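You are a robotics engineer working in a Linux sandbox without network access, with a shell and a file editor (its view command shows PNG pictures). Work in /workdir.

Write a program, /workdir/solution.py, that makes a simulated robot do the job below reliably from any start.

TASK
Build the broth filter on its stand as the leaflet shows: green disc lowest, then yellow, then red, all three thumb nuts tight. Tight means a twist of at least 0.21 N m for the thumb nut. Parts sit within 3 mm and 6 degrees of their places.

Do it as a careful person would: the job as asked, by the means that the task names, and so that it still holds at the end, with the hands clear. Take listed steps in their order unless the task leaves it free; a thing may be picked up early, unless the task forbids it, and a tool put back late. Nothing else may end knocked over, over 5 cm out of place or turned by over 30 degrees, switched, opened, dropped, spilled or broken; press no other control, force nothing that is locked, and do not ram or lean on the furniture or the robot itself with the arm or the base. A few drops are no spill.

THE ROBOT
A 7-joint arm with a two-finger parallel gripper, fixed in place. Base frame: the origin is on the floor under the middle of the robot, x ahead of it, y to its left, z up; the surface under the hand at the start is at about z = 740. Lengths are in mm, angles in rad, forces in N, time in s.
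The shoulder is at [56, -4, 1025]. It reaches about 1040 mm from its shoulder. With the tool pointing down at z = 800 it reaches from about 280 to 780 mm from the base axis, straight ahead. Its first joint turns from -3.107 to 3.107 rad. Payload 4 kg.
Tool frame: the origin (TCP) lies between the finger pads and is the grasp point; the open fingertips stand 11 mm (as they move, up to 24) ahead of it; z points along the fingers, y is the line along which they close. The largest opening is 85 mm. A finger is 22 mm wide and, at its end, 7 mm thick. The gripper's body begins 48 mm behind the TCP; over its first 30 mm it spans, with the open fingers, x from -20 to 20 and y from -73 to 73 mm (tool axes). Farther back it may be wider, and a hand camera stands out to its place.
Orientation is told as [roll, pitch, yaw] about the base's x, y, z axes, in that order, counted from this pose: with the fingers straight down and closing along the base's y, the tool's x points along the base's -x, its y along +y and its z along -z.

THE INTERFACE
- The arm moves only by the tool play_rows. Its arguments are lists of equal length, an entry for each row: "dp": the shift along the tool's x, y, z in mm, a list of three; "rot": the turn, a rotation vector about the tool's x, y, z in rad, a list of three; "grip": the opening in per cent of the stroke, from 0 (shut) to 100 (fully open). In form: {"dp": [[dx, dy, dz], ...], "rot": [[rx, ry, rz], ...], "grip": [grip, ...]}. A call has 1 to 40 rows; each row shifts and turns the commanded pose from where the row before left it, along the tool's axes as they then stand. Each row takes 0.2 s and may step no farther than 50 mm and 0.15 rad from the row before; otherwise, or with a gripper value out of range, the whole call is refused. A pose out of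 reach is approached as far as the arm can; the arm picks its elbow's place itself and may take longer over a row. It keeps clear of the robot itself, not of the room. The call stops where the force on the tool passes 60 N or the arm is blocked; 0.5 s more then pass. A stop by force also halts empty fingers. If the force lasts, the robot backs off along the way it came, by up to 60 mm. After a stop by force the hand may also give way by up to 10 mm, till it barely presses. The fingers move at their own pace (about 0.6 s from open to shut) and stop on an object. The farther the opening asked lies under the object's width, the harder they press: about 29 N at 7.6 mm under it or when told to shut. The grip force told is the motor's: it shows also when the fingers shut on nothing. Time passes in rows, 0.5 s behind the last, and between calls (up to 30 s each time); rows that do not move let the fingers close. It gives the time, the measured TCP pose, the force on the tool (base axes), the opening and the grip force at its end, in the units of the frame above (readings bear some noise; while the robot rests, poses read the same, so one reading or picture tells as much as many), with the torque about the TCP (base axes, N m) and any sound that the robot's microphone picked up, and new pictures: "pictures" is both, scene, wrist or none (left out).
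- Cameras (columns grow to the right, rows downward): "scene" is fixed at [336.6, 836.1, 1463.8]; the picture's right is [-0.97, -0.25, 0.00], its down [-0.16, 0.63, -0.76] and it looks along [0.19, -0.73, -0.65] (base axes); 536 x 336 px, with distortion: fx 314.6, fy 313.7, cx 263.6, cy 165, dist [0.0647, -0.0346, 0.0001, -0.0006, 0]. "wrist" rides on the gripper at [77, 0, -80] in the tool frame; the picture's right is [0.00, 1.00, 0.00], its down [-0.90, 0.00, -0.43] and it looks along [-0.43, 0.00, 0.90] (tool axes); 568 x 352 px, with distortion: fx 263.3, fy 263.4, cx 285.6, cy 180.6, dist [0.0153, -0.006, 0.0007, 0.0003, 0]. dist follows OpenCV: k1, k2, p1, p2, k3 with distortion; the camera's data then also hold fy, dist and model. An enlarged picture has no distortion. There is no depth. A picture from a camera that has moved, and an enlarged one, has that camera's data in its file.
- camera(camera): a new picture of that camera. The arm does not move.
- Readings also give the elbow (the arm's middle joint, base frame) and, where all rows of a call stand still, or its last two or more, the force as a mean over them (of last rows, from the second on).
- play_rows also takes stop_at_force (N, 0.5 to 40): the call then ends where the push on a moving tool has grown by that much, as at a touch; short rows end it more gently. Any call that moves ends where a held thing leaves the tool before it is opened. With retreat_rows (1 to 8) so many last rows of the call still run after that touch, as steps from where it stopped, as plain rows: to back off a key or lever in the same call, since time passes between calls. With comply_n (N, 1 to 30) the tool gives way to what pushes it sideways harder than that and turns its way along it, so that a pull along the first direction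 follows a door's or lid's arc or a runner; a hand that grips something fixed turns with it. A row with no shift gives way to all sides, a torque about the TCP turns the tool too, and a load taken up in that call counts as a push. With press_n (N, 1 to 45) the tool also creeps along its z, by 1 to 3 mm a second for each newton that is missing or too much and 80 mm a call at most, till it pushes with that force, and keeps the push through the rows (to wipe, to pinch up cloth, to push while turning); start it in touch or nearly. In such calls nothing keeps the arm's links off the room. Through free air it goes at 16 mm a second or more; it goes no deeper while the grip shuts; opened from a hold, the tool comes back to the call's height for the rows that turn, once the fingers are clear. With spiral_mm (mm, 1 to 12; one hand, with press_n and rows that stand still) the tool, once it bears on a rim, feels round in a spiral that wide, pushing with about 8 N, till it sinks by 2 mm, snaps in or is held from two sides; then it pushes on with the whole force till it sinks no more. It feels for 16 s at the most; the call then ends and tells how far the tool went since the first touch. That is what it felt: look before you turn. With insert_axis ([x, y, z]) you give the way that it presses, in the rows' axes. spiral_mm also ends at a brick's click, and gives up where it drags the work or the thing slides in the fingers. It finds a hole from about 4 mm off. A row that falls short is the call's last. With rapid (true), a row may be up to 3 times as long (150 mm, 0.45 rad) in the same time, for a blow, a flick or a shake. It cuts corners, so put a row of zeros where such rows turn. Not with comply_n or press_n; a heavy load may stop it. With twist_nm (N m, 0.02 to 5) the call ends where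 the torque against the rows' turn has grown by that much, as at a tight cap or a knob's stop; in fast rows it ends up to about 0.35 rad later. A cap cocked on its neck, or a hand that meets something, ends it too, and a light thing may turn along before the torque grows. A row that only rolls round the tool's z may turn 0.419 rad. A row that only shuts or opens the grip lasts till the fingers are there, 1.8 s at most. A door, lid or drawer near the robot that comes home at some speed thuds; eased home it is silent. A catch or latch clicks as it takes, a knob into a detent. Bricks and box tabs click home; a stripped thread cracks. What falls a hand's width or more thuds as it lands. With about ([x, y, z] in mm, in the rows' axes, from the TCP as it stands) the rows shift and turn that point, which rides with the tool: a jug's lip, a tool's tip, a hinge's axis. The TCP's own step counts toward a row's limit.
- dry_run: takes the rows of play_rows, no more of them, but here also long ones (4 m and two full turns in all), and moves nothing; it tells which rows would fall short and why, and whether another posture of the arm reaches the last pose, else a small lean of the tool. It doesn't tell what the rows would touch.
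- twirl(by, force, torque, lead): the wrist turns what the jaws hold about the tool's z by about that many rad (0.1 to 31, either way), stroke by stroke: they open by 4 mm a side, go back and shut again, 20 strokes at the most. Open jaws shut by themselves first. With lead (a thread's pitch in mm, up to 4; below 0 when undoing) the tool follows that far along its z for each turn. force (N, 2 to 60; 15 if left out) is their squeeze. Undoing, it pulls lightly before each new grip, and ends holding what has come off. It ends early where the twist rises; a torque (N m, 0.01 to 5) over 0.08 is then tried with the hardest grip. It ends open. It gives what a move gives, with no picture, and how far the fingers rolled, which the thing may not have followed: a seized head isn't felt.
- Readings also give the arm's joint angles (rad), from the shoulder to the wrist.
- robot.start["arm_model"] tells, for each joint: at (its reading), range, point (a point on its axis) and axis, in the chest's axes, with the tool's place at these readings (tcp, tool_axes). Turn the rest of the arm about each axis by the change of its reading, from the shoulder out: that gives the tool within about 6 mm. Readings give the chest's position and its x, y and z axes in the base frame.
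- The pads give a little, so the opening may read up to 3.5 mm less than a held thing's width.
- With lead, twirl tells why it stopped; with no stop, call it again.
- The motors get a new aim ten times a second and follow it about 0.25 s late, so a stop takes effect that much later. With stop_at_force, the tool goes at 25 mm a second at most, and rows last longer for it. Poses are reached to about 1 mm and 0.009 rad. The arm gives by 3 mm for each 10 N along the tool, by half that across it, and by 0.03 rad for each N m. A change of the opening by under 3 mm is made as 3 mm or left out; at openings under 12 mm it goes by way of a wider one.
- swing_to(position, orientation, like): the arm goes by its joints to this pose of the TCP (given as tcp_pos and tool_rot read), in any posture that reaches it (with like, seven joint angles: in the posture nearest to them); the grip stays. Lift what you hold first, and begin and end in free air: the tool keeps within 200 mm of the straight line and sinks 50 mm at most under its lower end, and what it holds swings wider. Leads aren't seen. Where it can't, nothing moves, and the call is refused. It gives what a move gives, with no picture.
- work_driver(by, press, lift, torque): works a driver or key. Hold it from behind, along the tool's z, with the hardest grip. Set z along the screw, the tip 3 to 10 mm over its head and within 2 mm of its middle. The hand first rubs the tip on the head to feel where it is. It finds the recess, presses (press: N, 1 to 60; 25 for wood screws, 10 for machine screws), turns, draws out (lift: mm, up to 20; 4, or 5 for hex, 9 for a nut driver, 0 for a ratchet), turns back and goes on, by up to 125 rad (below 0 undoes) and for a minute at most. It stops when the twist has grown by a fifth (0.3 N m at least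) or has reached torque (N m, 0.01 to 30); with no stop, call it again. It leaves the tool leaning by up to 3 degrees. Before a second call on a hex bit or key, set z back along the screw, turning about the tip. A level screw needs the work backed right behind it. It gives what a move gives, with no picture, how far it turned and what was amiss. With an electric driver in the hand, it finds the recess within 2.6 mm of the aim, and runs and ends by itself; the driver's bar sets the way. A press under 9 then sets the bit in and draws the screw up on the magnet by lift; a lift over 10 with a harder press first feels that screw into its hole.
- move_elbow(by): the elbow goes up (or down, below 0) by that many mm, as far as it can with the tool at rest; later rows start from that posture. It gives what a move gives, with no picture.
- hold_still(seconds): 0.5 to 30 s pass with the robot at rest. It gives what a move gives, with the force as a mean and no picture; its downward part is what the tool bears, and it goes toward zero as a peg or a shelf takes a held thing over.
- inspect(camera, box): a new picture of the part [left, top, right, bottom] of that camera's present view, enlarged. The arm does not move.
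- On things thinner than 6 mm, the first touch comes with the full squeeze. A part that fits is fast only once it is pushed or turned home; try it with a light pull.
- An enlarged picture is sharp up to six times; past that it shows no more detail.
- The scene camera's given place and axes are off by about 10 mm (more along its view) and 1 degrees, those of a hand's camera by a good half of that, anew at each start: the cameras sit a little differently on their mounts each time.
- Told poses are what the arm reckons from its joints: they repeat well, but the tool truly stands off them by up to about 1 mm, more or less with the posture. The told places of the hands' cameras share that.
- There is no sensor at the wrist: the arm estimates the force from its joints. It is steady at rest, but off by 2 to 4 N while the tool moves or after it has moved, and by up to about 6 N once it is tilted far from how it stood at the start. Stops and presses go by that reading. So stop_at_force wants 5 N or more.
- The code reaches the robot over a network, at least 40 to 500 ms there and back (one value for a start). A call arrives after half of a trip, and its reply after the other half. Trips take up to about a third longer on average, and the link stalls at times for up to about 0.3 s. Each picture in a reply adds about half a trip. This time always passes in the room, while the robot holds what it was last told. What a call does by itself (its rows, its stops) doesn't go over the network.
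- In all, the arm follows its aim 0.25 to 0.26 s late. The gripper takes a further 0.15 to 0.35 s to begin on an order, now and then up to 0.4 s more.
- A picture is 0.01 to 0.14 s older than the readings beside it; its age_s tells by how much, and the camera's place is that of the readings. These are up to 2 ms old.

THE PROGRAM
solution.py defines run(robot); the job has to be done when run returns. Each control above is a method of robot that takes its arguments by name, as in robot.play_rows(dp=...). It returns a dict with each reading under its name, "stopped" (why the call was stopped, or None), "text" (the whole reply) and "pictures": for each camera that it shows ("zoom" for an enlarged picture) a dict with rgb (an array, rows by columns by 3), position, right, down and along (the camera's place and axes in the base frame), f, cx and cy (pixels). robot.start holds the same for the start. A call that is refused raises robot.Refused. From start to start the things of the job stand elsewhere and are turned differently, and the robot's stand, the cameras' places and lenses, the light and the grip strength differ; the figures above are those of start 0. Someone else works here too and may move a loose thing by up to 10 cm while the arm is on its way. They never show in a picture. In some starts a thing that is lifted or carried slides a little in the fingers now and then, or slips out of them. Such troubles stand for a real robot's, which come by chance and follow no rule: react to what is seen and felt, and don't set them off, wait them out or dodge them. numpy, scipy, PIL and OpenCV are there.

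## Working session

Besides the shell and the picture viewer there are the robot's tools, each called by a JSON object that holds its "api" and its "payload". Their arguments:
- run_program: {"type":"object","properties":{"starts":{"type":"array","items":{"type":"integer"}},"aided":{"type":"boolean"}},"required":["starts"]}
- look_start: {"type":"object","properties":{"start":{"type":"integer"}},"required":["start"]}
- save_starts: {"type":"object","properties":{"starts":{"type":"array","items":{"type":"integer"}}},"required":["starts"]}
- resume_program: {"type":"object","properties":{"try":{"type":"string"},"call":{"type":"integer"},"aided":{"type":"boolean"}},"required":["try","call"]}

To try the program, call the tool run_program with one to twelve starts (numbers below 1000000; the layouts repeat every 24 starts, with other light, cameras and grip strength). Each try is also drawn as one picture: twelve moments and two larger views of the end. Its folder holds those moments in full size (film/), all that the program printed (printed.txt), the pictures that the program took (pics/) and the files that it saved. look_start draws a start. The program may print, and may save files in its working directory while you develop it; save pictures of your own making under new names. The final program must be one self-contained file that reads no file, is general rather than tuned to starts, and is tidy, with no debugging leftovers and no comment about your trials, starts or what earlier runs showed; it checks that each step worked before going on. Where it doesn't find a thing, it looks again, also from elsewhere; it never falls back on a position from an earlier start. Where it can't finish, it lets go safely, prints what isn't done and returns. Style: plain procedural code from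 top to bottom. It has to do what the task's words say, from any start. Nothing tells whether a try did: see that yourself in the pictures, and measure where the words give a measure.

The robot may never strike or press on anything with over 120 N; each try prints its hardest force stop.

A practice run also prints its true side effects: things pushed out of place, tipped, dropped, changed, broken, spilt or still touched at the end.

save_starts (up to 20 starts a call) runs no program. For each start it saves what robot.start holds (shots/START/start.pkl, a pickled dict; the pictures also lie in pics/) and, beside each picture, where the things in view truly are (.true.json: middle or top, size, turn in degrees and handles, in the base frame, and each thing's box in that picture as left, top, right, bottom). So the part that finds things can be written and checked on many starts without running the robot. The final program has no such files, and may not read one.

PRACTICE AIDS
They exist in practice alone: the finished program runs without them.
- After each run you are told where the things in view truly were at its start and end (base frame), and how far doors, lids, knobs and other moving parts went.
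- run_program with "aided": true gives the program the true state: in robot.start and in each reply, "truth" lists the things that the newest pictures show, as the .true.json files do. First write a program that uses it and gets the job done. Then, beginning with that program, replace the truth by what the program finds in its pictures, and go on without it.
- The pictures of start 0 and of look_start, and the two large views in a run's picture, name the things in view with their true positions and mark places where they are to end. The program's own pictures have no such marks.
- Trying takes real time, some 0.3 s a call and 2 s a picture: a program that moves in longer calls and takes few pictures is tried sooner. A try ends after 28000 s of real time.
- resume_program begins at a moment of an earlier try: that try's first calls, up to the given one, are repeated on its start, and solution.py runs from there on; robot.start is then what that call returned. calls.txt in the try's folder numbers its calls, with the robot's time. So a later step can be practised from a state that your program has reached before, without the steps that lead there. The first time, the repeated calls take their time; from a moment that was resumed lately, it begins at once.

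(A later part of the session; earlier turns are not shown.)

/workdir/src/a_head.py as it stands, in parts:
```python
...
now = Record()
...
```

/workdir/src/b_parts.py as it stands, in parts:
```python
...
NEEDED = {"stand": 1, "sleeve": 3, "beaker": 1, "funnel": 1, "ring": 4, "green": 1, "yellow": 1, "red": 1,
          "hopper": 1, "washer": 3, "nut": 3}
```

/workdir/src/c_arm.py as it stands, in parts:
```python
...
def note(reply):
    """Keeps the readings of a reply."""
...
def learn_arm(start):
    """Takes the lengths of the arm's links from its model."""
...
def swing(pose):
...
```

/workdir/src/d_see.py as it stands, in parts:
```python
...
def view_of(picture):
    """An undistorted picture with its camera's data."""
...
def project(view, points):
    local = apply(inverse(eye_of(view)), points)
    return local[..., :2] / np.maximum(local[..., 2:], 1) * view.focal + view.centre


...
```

{"api": "run_program", "payload": {"starts": [13,14,15,16,17,18,19,20,21,22,23], "aided": true}}

```text
start 13: the program ran to its end; ended at 38 s after 27 calls; force stops 0; side effects: none; picture: runs/010_start13/film.png
truly, at the start (base frame, mm): filter stand middle [381.0, 331.0, 874.0], turned -45.0 degrees; steel beaker middle [247.0, 413.0, 781.0], turned 149.0 degrees; funnel plate middle [477.0, 109.0, 753.0], turned -47.0 degrees; seal ring middle [261.0, 242.0, 749.0], turned -140.0 degrees; fine filter disc middle [379.0, 536.0, 753.0], turned -46.0 degrees; seal ring middle [174.0, 501.0, 749.0], turned -33.0 degrees; medium filter disc middle [103.0, 420.0, 753.0], turned -53.0 degrees; seal ring middle [17.0, 521.0, 749.0], turned -154.0 degrees; coarse filter disc middle [417.0, 674.0, 753.0], turned 149.0 degrees; seal ring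 middle [310.0, 617.0, 749.0], turned -60.0 degrees; filter hopper middle [577.0, 256.0, 769.0], turned -147.0 degrees; long sleeve middle [634.0, -21.0, 794.0], turned -45.0 degrees; thick washer middle [365.0, 80.0, 744.0], turned 42.0 degrees; long sleeve middle [672.0, 18.0, 794.0], turned -45.0 degrees; thick washer middle [572.0, -28.0, 744.0], turned -108.0 degrees; long sleeve middle [711.0, 57.0, 794.0], turned -45.0 degrees
truly, at the end (base frame, mm): filter stand middle [381.0, 331.0, 874.0], turned -45.0 degrees; steel beaker middle [247.0, 413.0, 781.0], turned 149.0 degrees; funnel plate middle [477.0, 109.0, 753.0], turned -47.0 degrees; seal ring middle [261.0, 242.0, 749.0], turned -140.0 degrees; fine filter disc middle [379.0, 536.0, 753.0], turned -46.0 degrees; seal ring middle [174.0, 501.0, 749.0], turned -33.0 degrees; medium filter disc middle [103.0, 420.0, 753.0], turned -53.0 degrees; seal ring middle [17.0, 521.0, 749.0], turned -154.0 degrees; coarse filter disc middle [417.0, 674.0, 753.0], turned 149.0 degrees; seal ring middle [310.0, 617.0, 749.0], turned -60.0 degrees; filter hopper middle [577.0, 256.0, 769.0], turned -147.0 degrees; long sleeve middle [634.0, -21.0, 794.0], turned -45.0 degrees; thick washer middle [365.0, 80.0, 744.0], turned 42.0 degrees; long sleeve middle [672.0, 18.0, 794.0], turned -45.0 degrees; thick washer middle [572.0, -28.0, 744.0], turned -108.0 degrees; long sleeve middle [711.0, 57.0, 794.0], turned -45.0 degrees
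None [-0.058 -0.134 -0.045  1.852 -0.014  0.82   0.017] [ 0.   -0.13  0.    1.85  0.    0.82  0.  ] 8.6
[0, 1, 2, 3, 4, 5] [ 1.276 -0.134 -0.391  1.845 -0.12   0.822  0.117]
cpu 0 calls 28

start 14: the program ran to its end; ended at 25 s after 26 calls; force stops 0; side effects: none; picture: runs/010_start14/film.png
truly, at the start (base frame, mm): filter stand middle [376.0, 410.0, 874.0], turned 41.0 degrees; steel beaker middle [398.0, 641.0, 781.0], turned 110.0 degrees; funnel plate middle [414.0, 159.0, 753.0], turned -165.0 degrees; seal ring middle [185.0, 427.0, 749.0], turned -132.0 degrees; fine filter disc middle [61.0, 621.0, 753.0], turned -30.0 degrees; seal ring middle [259.0, 534.0, 749.0], turned -79.0 degrees; medium filter disc middle [36.0, 463.0, 753.0], turned -42.0 degrees; seal ring middle [-42.0, 554.0, 749.0], turned 124.0 degrees; coarse filter disc middle [229.0, 314.0, 753.0], turned -165.0 degrees; seal ring middle [308.0, 718.0, 749.0], turned -130.0 degrees; filter hopper middle [531.0, 303.0, 769.0], turned -45.0 degrees; long sleeve middle [623.0, 10.0, 794.0], turned -44.0 degrees; thick washer middle [312.0, 246.0, 744.0], turned -177.0 degrees; long sleeve middle [662.0, 49.0, 794.0], turned -44.0 degrees; thick washer middle [777.0, 171.0, 744.0], turned -146.0 degrees; long sleeve middle [700.0, 89.0, 794.0], turned -44.0 degrees
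truly, at the end (base frame, mm): filter stand middle [376.0, 410.0, 874.0], turned 41.0 degrees; steel beaker middle [398.0, 641.0, 781.0], turned 110.0 degrees; funnel plate middle [414.0, 159.0, 753.0], turned -165.0 degrees; seal ring middle [185.0, 427.0, 749.0], turned -132.0 degrees; fine filter disc middle [61.0, 621.0, 753.0], turned -30.0 degrees; seal ring middle [259.0, 534.0, 749.0], turned -79.0 degrees; medium filter disc middle [36.0, 463.0, 753.0], turned -42.0 degrees; seal ring middle [-42.0, 554.0, 749.0], turned 124.0 degrees; coarse filter disc middle [229.0, 314.0, 753.0], turned -165.0 degrees; seal ring middle [308.0, 718.0, 749.0], turned -130.0 degrees; filter hopper middle [531.0, 303.0, 769.0], turned -45.0 degrees; long sleeve middle [623.0, 10.0, 794.0], turned -44.0 degrees; thick washer middle [312.0, 246.0, 744.0], turned -177.0 degrees; long sleeve middle [662.0, 49.0, 794.0], turned -44.0 degrees; thick washer middle [777.0, 171.0, 744.0], turned -146.0 degrees; long sleeve middle [700.0, 89.0, 794.0], turned -44.0 degrees
None [ 1.031 -0.134 -0.007  1.854 -0.009  0.82   0.014] [ 1.05 -0.13  0.    1.85  0.    0.82  0.  ] 6.6
[3, 2, 1, 0, 4, 5] [ 1.314 -0.138 -0.356  1.847 -0.115  0.824  0.117]
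cpu 0 calls 27

start 15: the program ran to its end; ended at 26 s after 27 calls; force stops 0; side effects: none; picture: runs/010_start15/film.png
truly, at the start (base frame, mm): filter stand middle [418.0, 442.0, 874.0], turned -38.0 degrees; steel beaker middle [393.0, 687.0, 781.0], turned -148.0 degrees; funnel plate middle [462.0, 190.0, 753.0], turned 44.0 degrees; seal ring middle [184.0, 414.0, 749.0], turned 149.0 degrees; fine filter disc middle [84.0, 641.0, 753.0], turned -37.0 degrees; seal ring middle [248.0, 564.0, 749.0], turned -24.0 degrees; medium filter disc middle [102.0, 513.0, 753.0], turned -46.0 degrees; seal ring middle [-4.0, 581.0, 749.0], turned -54.0 degrees; coarse filter disc middle [289.0, 322.0, 753.0], turned 54.0 degrees; seal ring middle [277.0, 743.0, 749.0], turned 119.0 degrees; filter hopper middle [591.0, 318.0, 769.0], turned -44.0 degrees; long sleeve middle [634.0, 50.0, 794.0], turned -45.0 degrees; thick washer middle [624.0, 185.0, 756.0], turned -85.0 degrees; long sleeve middle [672.0, 89.0, 794.0], turned -45.0 degrees; thick washer middle [799.0, 118.0, 744.0], turned 8.0 degrees; long sleeve middle [711.0, 128.0, 794.0], turned -45.0 degrees
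truly, at the end (base frame, mm): filter stand middle [418.0, 442.0, 874.0], turned -38.0 degrees; steel beaker middle [393.0, 687.0, 781.0], turned -148.0 degrees; funnel plate middle [462.0, 190.0, 753.0], turned 44.0 degrees; seal ring middle [184.0, 414.0, 749.0], turned 149.0 degrees; fine filter disc middle [84.0, 641.0, 753.0], turned -37.0 degrees; seal ring middle [248.0, 564.0, 749.0], turned -24.0 degrees; medium filter disc middle [102.0, 513.0, 753.0], turned -46.0 degrees; seal ring middle [-4.0, 581.0, 749.0], turned -54.0 degrees; coarse filter disc middle [289.0, 322.0, 753.0], turned 54.0 degrees; seal ring middle [277.0, 743.0, 749.0], turned 119.0 degrees; filter hopper middle [591.0, 318.0, 769.0], turned -44.0 degrees; long sleeve middle [634.0, 50.0, 794.0], turned -45.0 degrees; thick washer middle [624.0, 185.0, 756.0], turned -85.0 degrees; long sleeve middle [672.0, 89.0, 794.0], turned -45.0 degrees; thick washer middle [799.0, 118.0, 744.0], turned 8.0 degrees; long sleeve middle [711.0, 128.0, 794.0], turned -45.0 degrees
None [ 1.621 -0.131 -0.099  1.85  -0.037  0.824  0.042] [ 1.75 -0.13  0.    1.85  0.    0.82 -0.  ] 5.199999999999999
[5, 4, 3, 2, 1, 0] [ 0.211 -0.138  0.192  1.852  0.038  0.829 -0.03 ]
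cpu 0 calls 28

start 16: the program ran to its end; ended at 23 s after 23 calls; force stops 0; side effects: none; picture: runs/010_start16/film.png
truly, at the start (base frame, mm): filter stand middle [409.0, 347.0, 874.0], turned 48.0 degrees; steel beaker middle [366.0, 587.0, 781.0], turned 26.0 degrees; funnel plate middle [446.0, 128.0, 753.0], turned -46.0 degrees; seal ring middle [217.0, 380.0, 749.0], turned 24.0 degrees; fine filter disc middle [150.0, 567.0, 753.0], turned -50.0 degrees; seal ring middle [293.0, 486.0, 749.0], turned -85.0 degrees; medium filter disc middle [97.0, 423.0, 753.0], turned -61.0 degrees; seal ring middle [25.0, 517.0, 749.0], turned -39.0 degrees; coarse filter disc middle [293.0, 216.0, 753.0], turned -138.0 degrees; seal ring middle [244.0, 732.0, 749.0], turned -48.0 degrees; filter hopper middle [576.0, 233.0, 769.0], turned -42.0 degrees; long sleeve middle [642.0, -41.0, 794.0], turned -34.0 degrees; thick washer middle [529.0, -46.0, 744.0], turned 27.0 degrees; long sleeve middle [673.0, 4.0, 794.0], turned -34.0 degrees; thick washer middle [788.0, -1.0, 744.0], turned -92.0 degrees; long sleeve middle [703.0, 50.0, 794.0], turned -34.0 degrees
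truly, at the end (base frame, mm): filter stand middle [409.0, 347.0, 874.0], turned 48.0 degrees; steel beaker middle [366.0, 587.0, 781.0], turned 26.0 degrees; funnel plate middle [446.0, 128.0, 753.0], turned -46.0 degrees; seal ring middle [217.0, 380.0, 749.0], turned 24.0 degrees; fine filter disc middle [150.0, 567.0, 753.0], turned -50.0 degrees; seal ring middle [293.0, 486.0, 749.0], turned -85.0 degrees; medium filter disc middle [97.0, 423.0, 753.0], turned -61.0 degrees; seal ring middle [25.0, 517.0, 749.0], turned -39.0 degrees; coarse filter disc middle [293.0, 216.0, 753.0], turned -138.0 degrees; seal ring middle [244.0, 732.0, 749.0], turned -48.0 degrees; filter hopper middle [576.0, 233.0, 769.0], turned -42.0 degrees; long sleeve middle [642.0, -41.0, 794.0], turned -34.0 degrees; thick washer middle [529.0, -46.0, 744.0], turned 27.0 degrees; long sleeve middle [673.0, 4.0, 794.0], turned -34.0 degrees; thick washer middle [788.0, -1.0, 744.0], turned -92.0 degrees; long sleeve middle [703.0, 50.0, 794.0], turned -34.0 degrees
None [-0.019 -0.133 -0.016  1.85  -0.003  0.824  0.01 ] [ 0.   -0.13  0.    1.85  0.    0.82  0.  ] 7.999999999999999
[0, 1, 2, 3, 4] [ 1.143 -0.131 -0.209  1.848 -0.068  0.827  0.07 ]
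cpu 0 calls 24

start 17: the program ran to its end; ended at 42 s after 28 calls; force stops 0; side effects: none; picture: runs/010_start17/film.png
truly, at the start (base frame, mm): filter stand middle [486.0, -94.0, 874.0], turned -91.0 degrees; steel beaker middle [653.0, -12.0, 781.0], turned 1.0 degrees; funnel plate middle [338.0, -337.0, 753.0], turned 165.0 degrees; seal ring middle [325.0, -93.0, 749.0], turned -171.0 degrees; fine filter disc middle [472.0, 230.0, 753.0], turned 153.0 degrees; seal ring middle [455.0, 89.0, 749.0], turned 155.0 degrees; medium filter disc middle [330.0, 128.0, 753.0], turned 90.0 degrees; seal ring middle [316.0, 262.0, 749.0], turned -99.0 degrees; coarse filter disc middle [298.0, 18.0, 753.0], turned -91.0 degrees; seal ring middle [595.0, 208.0, 749.0], turned -118.0 degrees; filter hopper middle [537.0, -354.0, 769.0], turned -76.0 degrees; long sleeve middle [385.0, -568.0, 794.0], turned -89.0 degrees; thick washer middle [369.0, -172.0, 744.0], turned 169.0 degrees; long sleeve middle [440.0, -567.0, 794.0], turned -89.0 degrees; thick washer middle [408.0, -456.0, 751.0], turned 166.0 degrees; long sleeve middle [494.0, -567.0, 794.0], turned -89.0 degrees
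truly, at the end (base frame, mm): filter stand middle [486.0, -94.0, 874.0], turned -91.0 degrees; steel beaker middle [653.0, -12.0, 781.0], turned 1.0 degrees; funnel plate middle [338.0, -337.0, 753.0], turned 165.0 degrees; seal ring middle [325.0, -93.0, 749.0], turned -171.0 degrees; fine filter disc middle [472.0, 230.0, 753.0], turned 153.0 degrees; seal ring middle [455.0, 89.0, 749.0], turned 155.0 degrees; medium filter disc middle [330.0, 128.0, 753.0], turned 90.0 degrees; seal ring middle [316.0, 262.0, 749.0], turned -99.0 degrees; coarse filter disc middle [298.0, 18.0, 753.0], turned -91.0 degrees; seal ring middle [595.0, 208.0, 749.0], turned -118.0 degrees; filter hopper middle [537.0, -354.0, 769.0], turned -76.0 degrees; long sleeve middle [385.0, -568.0, 794.0], turned -89.0 degrees; thick washer middle [369.0, -172.0, 744.0], turned 169.0 degrees; long sleeve middle [440.0, -567.0, 794.0], turned -89.0 degrees; thick washer middle [408.0, -456.0, 751.0], turned 166.0 degrees; long sleeve middle [494.0, -567.0, 794.0], turned -89.0 degrees
None [-0.007 -0.134 -0.005  1.855  0.     0.817  0.003] [ 0.   -0.13  0.    1.85  0.    0.82  0.  ] 8.9
[0, -1, -2, -3, 1, 2] [ 0.475 -0.131 -0.185  1.85  -0.059  0.815  0.056]
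cpu 0 calls 29

start 18: the program ran to its end; ended at 24 s after 27 calls; force stops 0; side effects: none; picture: runs/010_start18/film.png
truly, at the start (base frame, mm): filter stand middle [318.0, 495.0, 874.0], turned 137.0 degrees; steel beaker middle [428.0, 662.0, 781.0], turned 52.0 degrees; funnel plate middle [422.0, 168.0, 753.0], turned -39.0 degrees; seal ring middle [225.0, 360.0, 749.0], turned -117.0 degrees; fine filter disc middle [85.0, 637.0, 753.0], turned -38.0 degrees; seal ring middle [142.0, 544.0, 749.0], turned -36.0 degrees; medium filter disc middle [108.0, 433.0, 753.0], turned -50.0 degrees; seal ring middle [4.0, 494.0, 749.0], turned 128.0 degrees; coarse filter disc middle [312.0, 273.0, 753.0], turned 146.0 degrees; seal ring middle [310.0, 705.0, 749.0], turned -141.0 degrees; filter hopper middle [566.0, 289.0, 769.0], turned -55.0 degrees; long sleeve middle [598.0, 14.0, 794.0], turned -45.0 degrees; thick washer middle [678.0, 5.0, 744.0], turned -179.0 degrees; long sleeve middle [637.0, 53.0, 794.0], turned -45.0 degrees; thick washer middle [565.0, 45.0, 756.0], turned -78.0 degrees; long sleeve middle [676.0, 92.0, 794.0], turned -45.0 degrees
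truly, at the end (base frame, mm): filter stand middle [318.0, 495.0, 874.0], turned 137.0 degrees; steel beaker middle [428.0, 662.0, 781.0], turned 52.0 degrees; funnel plate middle [422.0, 168.0, 753.0], turned -39.0 degrees; seal ring middle [225.0, 360.0, 749.0], turned -117.0 degrees; fine filter disc middle [85.0, 637.0, 753.0], turned -38.0 degrees; seal ring middle [142.0, 544.0, 749.0], turned -36.0 degrees; medium filter disc middle [108.0, 433.0, 753.0], turned -50.0 degrees; seal ring middle [4.0, 494.0, 749.0], turned 128.0 degrees; coarse filter disc middle [312.0, 273.0, 753.0], turned 146.0 degrees; seal ring middle [310.0, 705.0, 749.0], turned -141.0 degrees; filter hopper middle [566.0, 289.0, 769.0], turned -55.0 degrees; long sleeve middle [598.0, 14.0, 794.0], turned -45.0 degrees; thick washer middle [678.0, 5.0, 744.0], turned -179.0 degrees; long sleeve middle [637.0, 53.0, 794.0], turned -45.0 degrees; thick washer middle [565.0, 45.0, 756.0], turned -78.0 degrees; long sleeve middle [676.0, 92.0, 794.0], turned -45.0 degrees
None [ 0.716 -0.136  0.019  1.855  0.002  0.819  0.002] [ 0.7  -0.13  0.    1.85  0.    0.82  0.  ] 7.4
[2, 1, 0, 3, 4, 5] [ 1.663 -0.133 -0.065  1.854 -0.024  0.817  0.024]
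cpu 0 calls 28

start 19: the program ran to its end; ended at 22 s after 22 calls; force stops 0; side effects: none; picture: runs/010_start19/film.png
truly, at the start (base frame, mm): filter stand middle [498.0, 346.0, 874.0], turned -131.0 degrees; steel beaker middle [383.0, 716.0, 781.0], turned 116.0 degrees; funnel plate middle [552.0, 131.0, 753.0], turned -45.0 degrees; seal ring middle [356.0, 223.0, 749.0], turned 77.0 degrees; fine filter disc middle [290.0, 614.0, 753.0], turned -130.0 degrees; seal ring middle [360.0, 495.0, 749.0], turned 156.0 degrees; medium filter disc middle [190.0, 461.0, 753.0], turned -26.0 degrees; seal ring middle [116.0, 572.0, 749.0], turned -61.0 degrees; coarse filter disc middle [259.0, 363.0, 753.0], turned 169.0 degrees; seal ring middle [496.0, 637.0, 749.0], turned -131.0 degrees; filter hopper middle [671.0, 252.0, 769.0], turned -37.0 degrees; long sleeve middle [704.0, -21.0, 794.0], turned -45.0 degrees; thick washer middle [750.0, 92.0, 756.0], turned -66.0 degrees; long sleeve middle [743.0, 18.0, 794.0], turned -45.0 degrees; thick washer middle [827.0, 171.0, 744.0], turned 83.0 degrees; long sleeve middle [782.0, 57.0, 794.0], turned -45.0 degrees
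truly, at the end (base frame, mm): filter stand middle [498.0, 346.0, 874.0], turned -131.0 degrees; steel beaker middle [383.0, 716.0, 781.0], turned 116.0 degrees; funnel plate middle [552.0, 131.0, 753.0], turned -45.0 degrees; seal ring middle [356.0, 223.0, 749.0], turned 77.0 degrees; fine filter disc middle [290.0, 614.0, 753.0], turned -130.0 degrees; seal ring middle [360.0, 495.0, 749.0], turned 156.0 degrees; medium filter disc middle [190.0, 461.0, 753.0], turned -26.0 degrees; seal ring middle [116.0, 572.0, 749.0], turned -61.0 degrees; coarse filter disc middle [259.0, 363.0, 753.0], turned 169.0 degrees; seal ring middle [496.0, 637.0, 749.0], turned -131.0 degrees; filter hopper middle [671.0, 252.0, 769.0], turned -37.0 degrees; long sleeve middle [704.0, -21.0, 794.0], turned -45.0 degrees; thick washer middle [750.0, 92.0, 756.0], turned -66.0 degrees; long sleeve middle [743.0, 18.0, 794.0], turned -45.0 degrees; thick washer middle [827.0, 171.0, 744.0], turned 83.0 degrees; long sleeve middle [782.0, 57.0, 794.0], turned -45.0 degrees
None [ 0.97  -0.131 -0.063  1.85  -0.019  0.824  0.023] [ 1.05 -0.13  0.    1.85  0.    0.82 -0.  ] 6.8
[3, 2, 1, 0, 4] [ 1.114 -0.129 -0.239  1.847 -0.066  0.824  0.07 ]
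cpu 0 calls 23

start 20: the program ran to its end; ended at 24 s after 23 calls; force stops 0; side effects: none; picture: runs/010_start20/film.png
truly, at the start (base frame, mm): filter stand middle [430.0, 381.0, 874.0], turned -45.0 degrees; steel beaker middle [498.0, 576.0, 781.0], turned 90.0 degrees; funnel plate middle [451.0, 126.0, 753.0], turned 62.0 degrees; seal ring middle [309.0, 262.0, 749.0], turned 79.0 degrees; fine filter disc middle [226.0, 622.0, 753.0], turned 45.0 degrees; seal ring middle [234.0, 370.0, 749.0], turned 128.0 degrees; medium filter disc middle [153.0, 487.0, 753.0], turned -76.0 degrees; seal ring middle [52.0, 573.0, 749.0], turned -15.0 degrees; coarse filter disc middle [336.0, 544.0, 753.0], turned 138.0 degrees; seal ring middle [321.0, 715.0, 749.0], turned -145.0 degrees; filter hopper middle [632.0, 278.0, 769.0], turned -43.0 degrees; long sleeve middle [669.0, 14.0, 794.0], turned -45.0 degrees; thick washer middle [664.0, -89.0, 744.0], turned -166.0 degrees; long sleeve middle [708.0, 53.0, 794.0], turned -45.0 degrees; thick washer middle [589.0, -6.0, 744.0], turned 41.0 degrees; long sleeve middle [747.0, 92.0, 794.0], turned -45.0 degrees
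truly, at the end (base frame, mm): filter stand middle [430.0, 381.0, 874.0], turned -45.0 degrees; steel beaker middle [498.0, 576.0, 781.0], turned 90.0 degrees; funnel plate middle [451.0, 126.0, 753.0], turned 62.0 degrees; seal ring middle [309.0, 262.0, 749.0], turned 79.0 degrees; fine filter disc middle [226.0, 622.0, 753.0], turned 45.0 degrees; seal ring middle [234.0, 370.0, 749.0], turned 128.0 degrees; medium filter disc middle [153.0, 487.0, 753.0], turned -76.0 degrees; seal ring middle [52.0, 573.0, 749.0], turned -15.0 degrees; coarse filter disc middle [336.0, 544.0, 753.0], turned 138.0 degrees; seal ring middle [321.0, 715.0, 749.0], turned -145.0 degrees; filter hopper middle [632.0, 278.0, 769.0], turned -43.0 degrees; long sleeve middle [669.0, 14.0, 794.0], turned -45.0 degrees; thick washer middle [664.0, -89.0, 744.0], turned -166.0 degrees; long sleeve middle [708.0, 53.0, 794.0], turned -45.0 degrees; thick washer middle [589.0, -6.0, 744.0], turned 41.0 degrees; long sleeve middle [747.0, 92.0, 794.0], turned -45.0 degrees
None [ 0.056 -0.133  0.054  1.852  0.005  0.822  0.002] [ 0.   -0.13  0.    1.85  0.    0.82  0.  ] 9.0
[0, 1, 2, 3, 4] [ 1.395 -0.131  0.002  1.85  -0.003  0.826  0.007]
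cpu 0 calls 24

start 21: the program ran to its end; ended at 32 s after 23 calls; force stops 0; side effects: none; picture: runs/010_start21/film.png
truly, at the start (base frame, mm): filter stand middle [577.0, 208.0, 874.0], turned -90.0 degrees; steel beaker middle [740.0, 382.0, 781.0], turned 2.0 degrees; funnel plate middle [479.0, 2.0, 753.0], turned -89.0 degrees; seal ring middle [431.0, 372.0, 749.0], turned -30.0 degrees; fine filter disc middle [547.0, 583.0, 753.0], turned -152.0 degrees; seal ring middle [615.0, 397.0, 749.0], turned -14.0 degrees; medium filter disc middle [428.0, 502.0, 753.0], turned -98.0 degrees; seal ring middle [418.0, 634.0, 749.0], turned -90.0 degrees; coarse filter disc middle [408.0, 164.0, 753.0], turned 113.0 degrees; seal ring middle [716.0, 553.0, 749.0], turned -65.0 degrees; filter hopper middle [641.0, 9.0, 769.0], turned -91.0 degrees; long sleeve middle [483.0, -211.0, 794.0], turned -89.0 degrees; thick washer middle [696.0, 121.0, 744.0], turned 110.0 degrees; long sleeve middle [538.0, -210.0, 794.0], turned -89.0 degrees; thick washer middle [692.0, -124.0, 744.0], turned 150.0 degrees; long sleeve middle [593.0, -209.0, 794.0], turned -89.0 degrees
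truly, at the end (base frame, mm): filter stand middle [577.0, 208.0, 874.0], turned -90.0 degrees; steel beaker middle [740.0, 382.0, 781.0], turned 2.0 degrees; funnel plate middle [479.0, 2.0, 753.0], turned -89.0 degrees; seal ring middle [431.0, 372.0, 749.0], turned -30.0 degrees; fine filter disc middle [547.0, 583.0, 753.0], turned -152.0 degrees; seal ring middle [615.0, 397.0, 749.0], turned -14.0 degrees; medium filter disc middle [428.0, 502.0, 753.0], turned -98.0 degrees; seal ring middle [418.0, 634.0, 749.0], turned -90.0 degrees; coarse filter disc middle [408.0, 164.0, 753.0], turned 113.0 degrees; seal ring middle [716.0, 553.0, 749.0], turned -65.0 degrees; filter hopper middle [641.0, 9.0, 769.0], turned -91.0 degrees; long sleeve middle [483.0, -211.0, 794.0], turned -89.0 degrees; thick washer middle [696.0, 121.0, 744.0], turned 110.0 degrees; long sleeve middle [538.0, -210.0, 794.0], turned -89.0 degrees; thick washer middle [692.0, -124.0, 744.0], turned 150.0 degrees; long sleeve middle [593.0, -209.0, 794.0], turned -89.0 degrees
None [ 1.065 -0.136  0.016  1.854  0.007  0.82  -0.003] [ 1.05 -0.13  0.    1.85  0.    0.82 -0.  ] 7.0
[3, 2, 1, 0, -1] [-0.29  -0.138  0.052  1.857  0.012  0.815 -0.01 ]
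cpu 0 calls 24

start 22: the program ran to its end; ended at 24 s after 27 calls; force stops 0; side effects: none; picture: runs/010_start22/film.png
truly, at the start (base frame, mm): filter stand middle [459.0, 288.0, 874.0], turned -44.0 degrees; steel beaker middle [553.0, 459.0, 781.0], turned 138.0 degrees; funnel plate middle [527.0, 50.0, 753.0], turned 138.0 degrees; seal ring middle [288.0, 239.0, 749.0], turned -129.0 degrees; fine filter disc middle [266.0, 591.0, 753.0], turned -24.0 degrees; seal ring middle [246.0, 437.0, 749.0], turned -139.0 degrees; medium filter disc middle [192.0, 330.0, 753.0], turned 133.0 degrees; seal ring middle [124.0, 496.0, 749.0], turned -159.0 degrees; coarse filter disc middle [338.0, 383.0, 753.0], turned -36.0 degrees; seal ring middle [382.0, 503.0, 749.0], turned -117.0 degrees; filter hopper middle [644.0, 179.0, 769.0], turned -40.0 degrees; long sleeve middle [720.0, -75.0, 794.0], turned -45.0 degrees; thick washer middle [565.0, -86.0, 744.0], turned 169.0 degrees; long sleeve middle [759.0, -35.0, 794.0], turned -45.0 degrees; thick washer middle [667.0, -176.0, 744.0], turned 67.0 degrees; long sleeve middle [798.0, 4.0, 794.0], turned -45.0 degrees
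truly, at the end (base frame, mm): filter stand middle [459.0, 288.0, 874.0], turned -44.0 degrees; steel beaker middle [553.0, 459.0, 781.0], turned 138.0 degrees; funnel plate middle [527.0, 50.0, 753.0], turned 138.0 degrees; seal ring middle [288.0, 239.0, 749.0], turned -129.0 degrees; fine filter disc middle [266.0, 591.0, 753.0], turned -24.0 degrees; seal ring middle [246.0, 437.0, 749.0], turned -139.0 degrees; medium filter disc middle [192.0, 330.0, 753.0], turned 133.0 degrees; seal ring middle [124.0, 496.0, 749.0], turned -159.0 degrees; coarse filter disc middle [338.0, 383.0, 753.0], turned -36.0 degrees; seal ring middle [382.0, 503.0, 749.0], turned -117.0 degrees; filter hopper middle [644.0, 179.0, 769.0], turned -40.0 degrees; long sleeve middle [720.0, -75.0, 794.0], turned -45.0 degrees; thick washer middle [565.0, -86.0, 744.0], turned 169.0 degrees; long sleeve middle [759.0, -35.0, 794.0], turned -45.0 degrees; thick washer middle [667.0, -176.0, 744.0], turned 67.0 degrees; long sleeve middle [798.0, 4.0, 794.0], turned -45.0 degrees
None [-0.005 -0.133  0.005  1.85  -0.012  0.824  0.016] [ 0.   -0.13  0.    1.85  0.    0.82  0.  ] 8.3
[0, -1, 1, 2, 3, 4] [ 1.121 -0.129 -0.232  1.841 -0.061  0.831  0.066]
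cpu 0 calls 28

start 23: the program ran to its end; ended at 28 s after 23 calls; force stops 0; side effects: none; picture: runs/010_start23/film.png
truly, at the start (base frame, mm): filter stand middle [465.0, 275.0, 874.0], turned -45.0 degrees; steel beaker middle [540.0, 410.0, 781.0], turned 119.0 degrees; funnel plate middle [542.0, 49.0, 753.0], turned -58.0 degrees; seal ring middle [234.0, 272.0, 749.0], turned -42.0 degrees; fine filter disc middle [208.0, 486.0, 753.0], turned 65.0 degrees; seal ring middle [396.0, 496.0, 749.0], turned -44.0 degrees; medium filter disc middle [173.0, 356.0, 753.0], turned -131.0 degrees; seal ring middle [91.0, 439.0, 749.0], turned -57.0 degrees; coarse filter disc middle [337.0, 190.0, 753.0], turned 171.0 degrees; seal ring middle [320.0, 605.0, 749.0], turned 74.0 degrees; filter hopper middle [676.0, 173.0, 769.0], turned -47.0 degrees; long sleeve middle [704.0, -92.0, 794.0], turned -45.0 degrees; thick washer middle [737.0, -8.0, 756.0], turned -166.0 degrees; long sleeve middle [743.0, -53.0, 794.0], turned -45.0 degrees; thick washer middle [641.0, -136.0, 744.0], turned -98.0 degrees; long sleeve middle [782.0, -14.0, 794.0], turned -45.0 degrees
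truly, at the end (base frame, mm): filter stand middle [465.0, 275.0, 874.0], turned -45.0 degrees; steel beaker middle [540.0, 410.0, 781.0], turned 119.0 degrees; funnel plate middle [542.0, 49.0, 753.0], turned -58.0 degrees; seal ring middle [234.0, 272.0, 749.0], turned -42.0 degrees; fine filter disc middle [208.0, 486.0, 753.0], turned 65.0 degrees; seal ring middle [396.0, 496.0, 749.0], turned -44.0 degrees; medium filter disc middle [173.0, 356.0, 753.0], turned -131.0 degrees; seal ring middle [91.0, 439.0, 749.0], turned -57.0 degrees; coarse filter disc middle [337.0, 190.0, 753.0], turned 171.0 degrees; seal ring middle [320.0, 605.0, 749.0], turned 74.0 degrees; filter hopper middle [676.0, 173.0, 769.0], turned -47.0 degrees; long sleeve middle [704.0, -92.0, 794.0], turned -45.0 degrees; thick washer middle [737.0, -8.0, 756.0], turned -166.0 degrees; long sleeve middle [743.0, -53.0, 794.0], turned -45.0 degrees; thick washer middle [641.0, -136.0, 744.0], turned -98.0 degrees; long sleeve middle [782.0, -14.0, 794.0], turned -45.0 degrees
None [ 0.311 -0.133 -0.03   1.854 -0.01   0.819  0.012] [ 0.35 -0.13  0.    1.85  0.    0.82 -0.  ] 8.1
[1, 0, 2, 3, 4] [ 1.389 -0.133 -0.007  1.854  0.005  0.82  -0.003]
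cpu 0 calls 24
```

```bash
cd /workdir
cat > dev/data.py <<'EOF'
import pickle,glob,sys,numpy as np,cv2
sys.path.insert(0,'/workdir')
src=''.join(open(f).read() for f in sorted(glob.glob('/workdir/src/*.py')))
exec(compile(src,'src','exec'))
KIND={"filter stand":"stand","steel beaker":"beaker","funnel plate":"funnel","seal ring":"ring","fine filter disc":"green","medium filter disc":"yellow","coarse filter disc":"red","filter hopper":"hopper","long sleeve":"sleeve","thick washer":"washer","thumb nut":"nut"}
def load(path):
    LOG,FITS=pickle.load(open(path+'/log.pkl','rb'))
    return LOG,FITS
def mkview(rep,p):
    p=dict(p);p['rgb']=cv2.imdecode(p['jpg'],1)
    if 'tcp_pos' in rep: note(rep)
    return view_of(p)
def things_of(rep):
    t=rep.get('truth')
    if t is None: return []
    return t['things'] if isinstance(t,dict) else t
def survey(s):
    path=[p for r in('008','009','010') for p in glob.glob(f'/workdir/runs/{r}_start{s}')][0]
    LOG,_=load(path);views=[];zooms=[];T=[];start=None
    now.mount=np.eye(4)
    for n,name,kw,rep,pics in LOG:
        if 'tcp_pos' in rep: note(rep)
        for t in things_of(rep):
            if not any(t['name']==u['name'] and np.linalg.norm(np.array(t['centre'])-u['centre'])<5 for u in T): T.append(t)
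        if name=='start': start=(rep,pics);learn_arm(rep)
        if name=='camera': views.append(mkview(rep,pics['wrist']))
        if name=='inspect': zooms.append(mkview(rep,pics['zoom']))
    return views,zooms,T,start
EOF
cat > /tmp/a.py <<'EOF'
exec(open('/workdir/dev/data.py').read())
import collections
ims=[]
for s in range(24):
    v,z,T,st=survey(s)
    c=collections.Counter(KIND.get(t['name'],t['name']) for t in T)
    print(s,len(v),{k:n for k,n in c.items() if NEEDED.get(k)!=n}, [(t['name'][6:],t['centre'],t['tilt']) for t in T if t['tilt']>3 and t['name']!='leaflet'])
v,z,T,st=survey(9)
print(T[0],T[-1])
ims=[x.rgb[...,::-1] for x in v]
cv2.imwrite('/tmp/m.png',np.vstack([np.hstack(ims[:2]),np.hstack(ims[2:4]),np.hstack([ims[4],cv2.resize(z[6].rgb[...,::-1],(568,352))])]))
EOF
python /tmp/a.py
```

```text
0 5 {'nut': 2} []
1 6 {'washer': 2} []
2 6 {'washer': 2} []
3 5 {'washer': 2} []
4 5 {'washer': 2} []
5 6 {'washer': 2} []
6 6 {'washer': 2} []
7 5 {'washer': 2} []
8 5 {'washer': 2} []
9 5 {} []
10 5 {} []
11 5 {'washer': 2} [('washer', [636.0, -107.0, 751.0], 61)]
12 6 {} []
13 6 {'nut': 1} [('washer', [572.0, -28.0, 744.0], 180)]
14 6 {} [('washer', [656.0, 180.0, 750.0], 54)]
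15 6 {'washer': 2} []
16 5 {'washer': 2} []
17 6 {'washer': 2} [('washer', [408.0, -456.0, 751.0], 61)]
18 6 {'washer': 2} []
19 5 {'washer': 2} []
20 5 {} []
21 5 {'washer': 2} []
22 6 {} []
23 5 {'washer': 2} []
{'name': 'filter stand', 'centre': [400.0, 274.0, 874.0], 'size': [180.0, 160.0, 268.0], 'yaw': 135.0, 'tilt': 0, 'foot_top_z': [740.0, 1008.0]} {'name': 'thick washer', 'centre': [749.0, 137.0, 744.0], 'size': [22.0, 22.0, 8.0], 'yaw': 180.0, 'tilt': 0, 'foot_top_z': [740.0, 748.0]}
```

View /tmp/m.png

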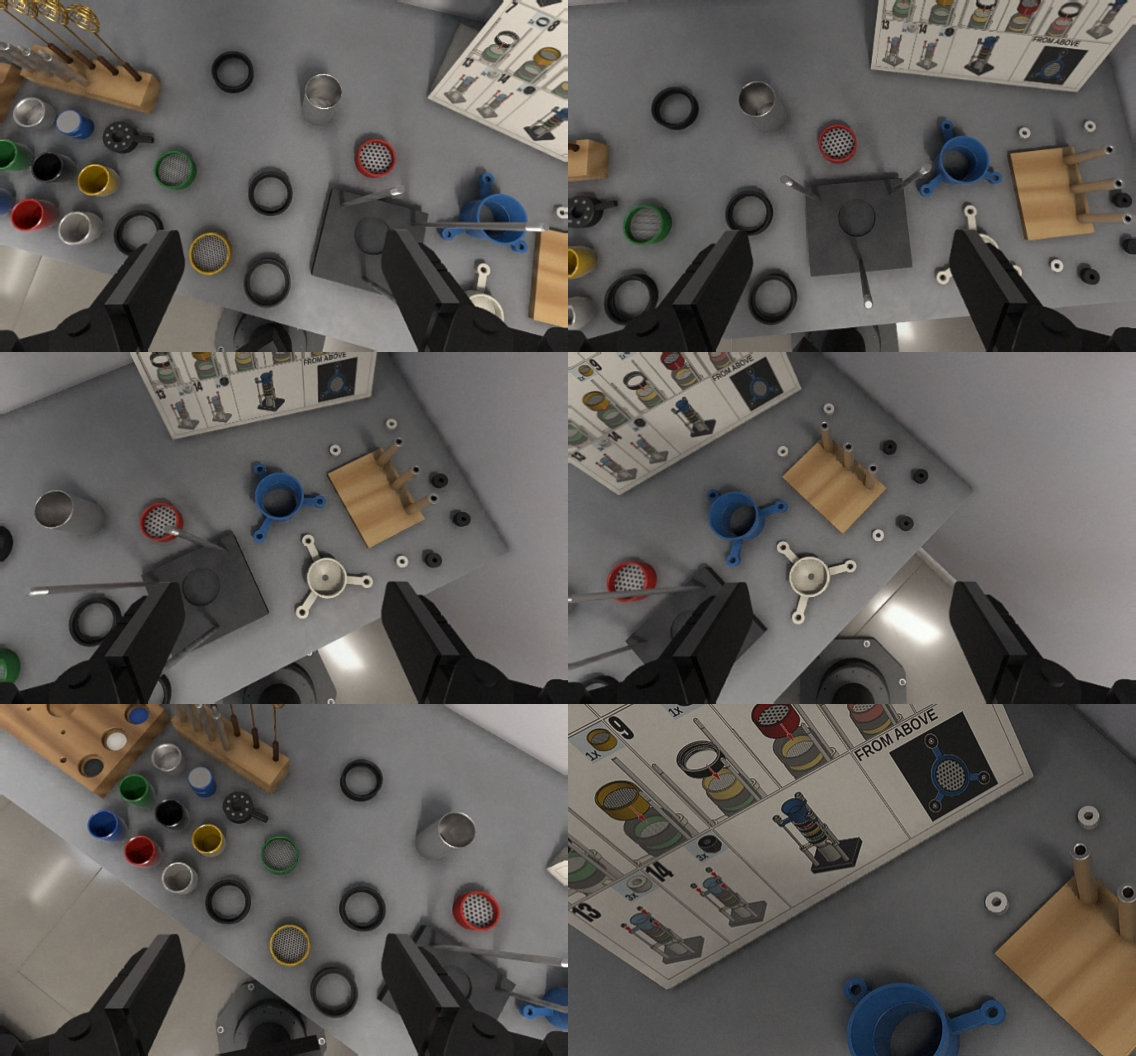

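```bash
cd /workdir && cat > /tmp/a.py <<'EOF'
exec(open('/workdir/dev/data.py').read())
ims=[]
for s in [1,2,4,6,11,13,14,17,19,21,22,23]:
    v,z,T,st=survey(s)
    c=np.array([t['centre'] for t in T if 'hopper' in t['name']][0])
    b=min(v,key=lambda x:abs(project(x,c)[0]-300))
    im=b.rgb[...,::-1].copy();cv2.putText(im,str(s),(5,20),0,.7,(0,255,255),2);ims.append(im)
cv2.imwrite('/tmp/m.png',np.vstack([np.hstack(ims[i:i+3]) for i in range(0,12,3)]))
EOF
python /tmp/a.py
```

```text
(no output)
```

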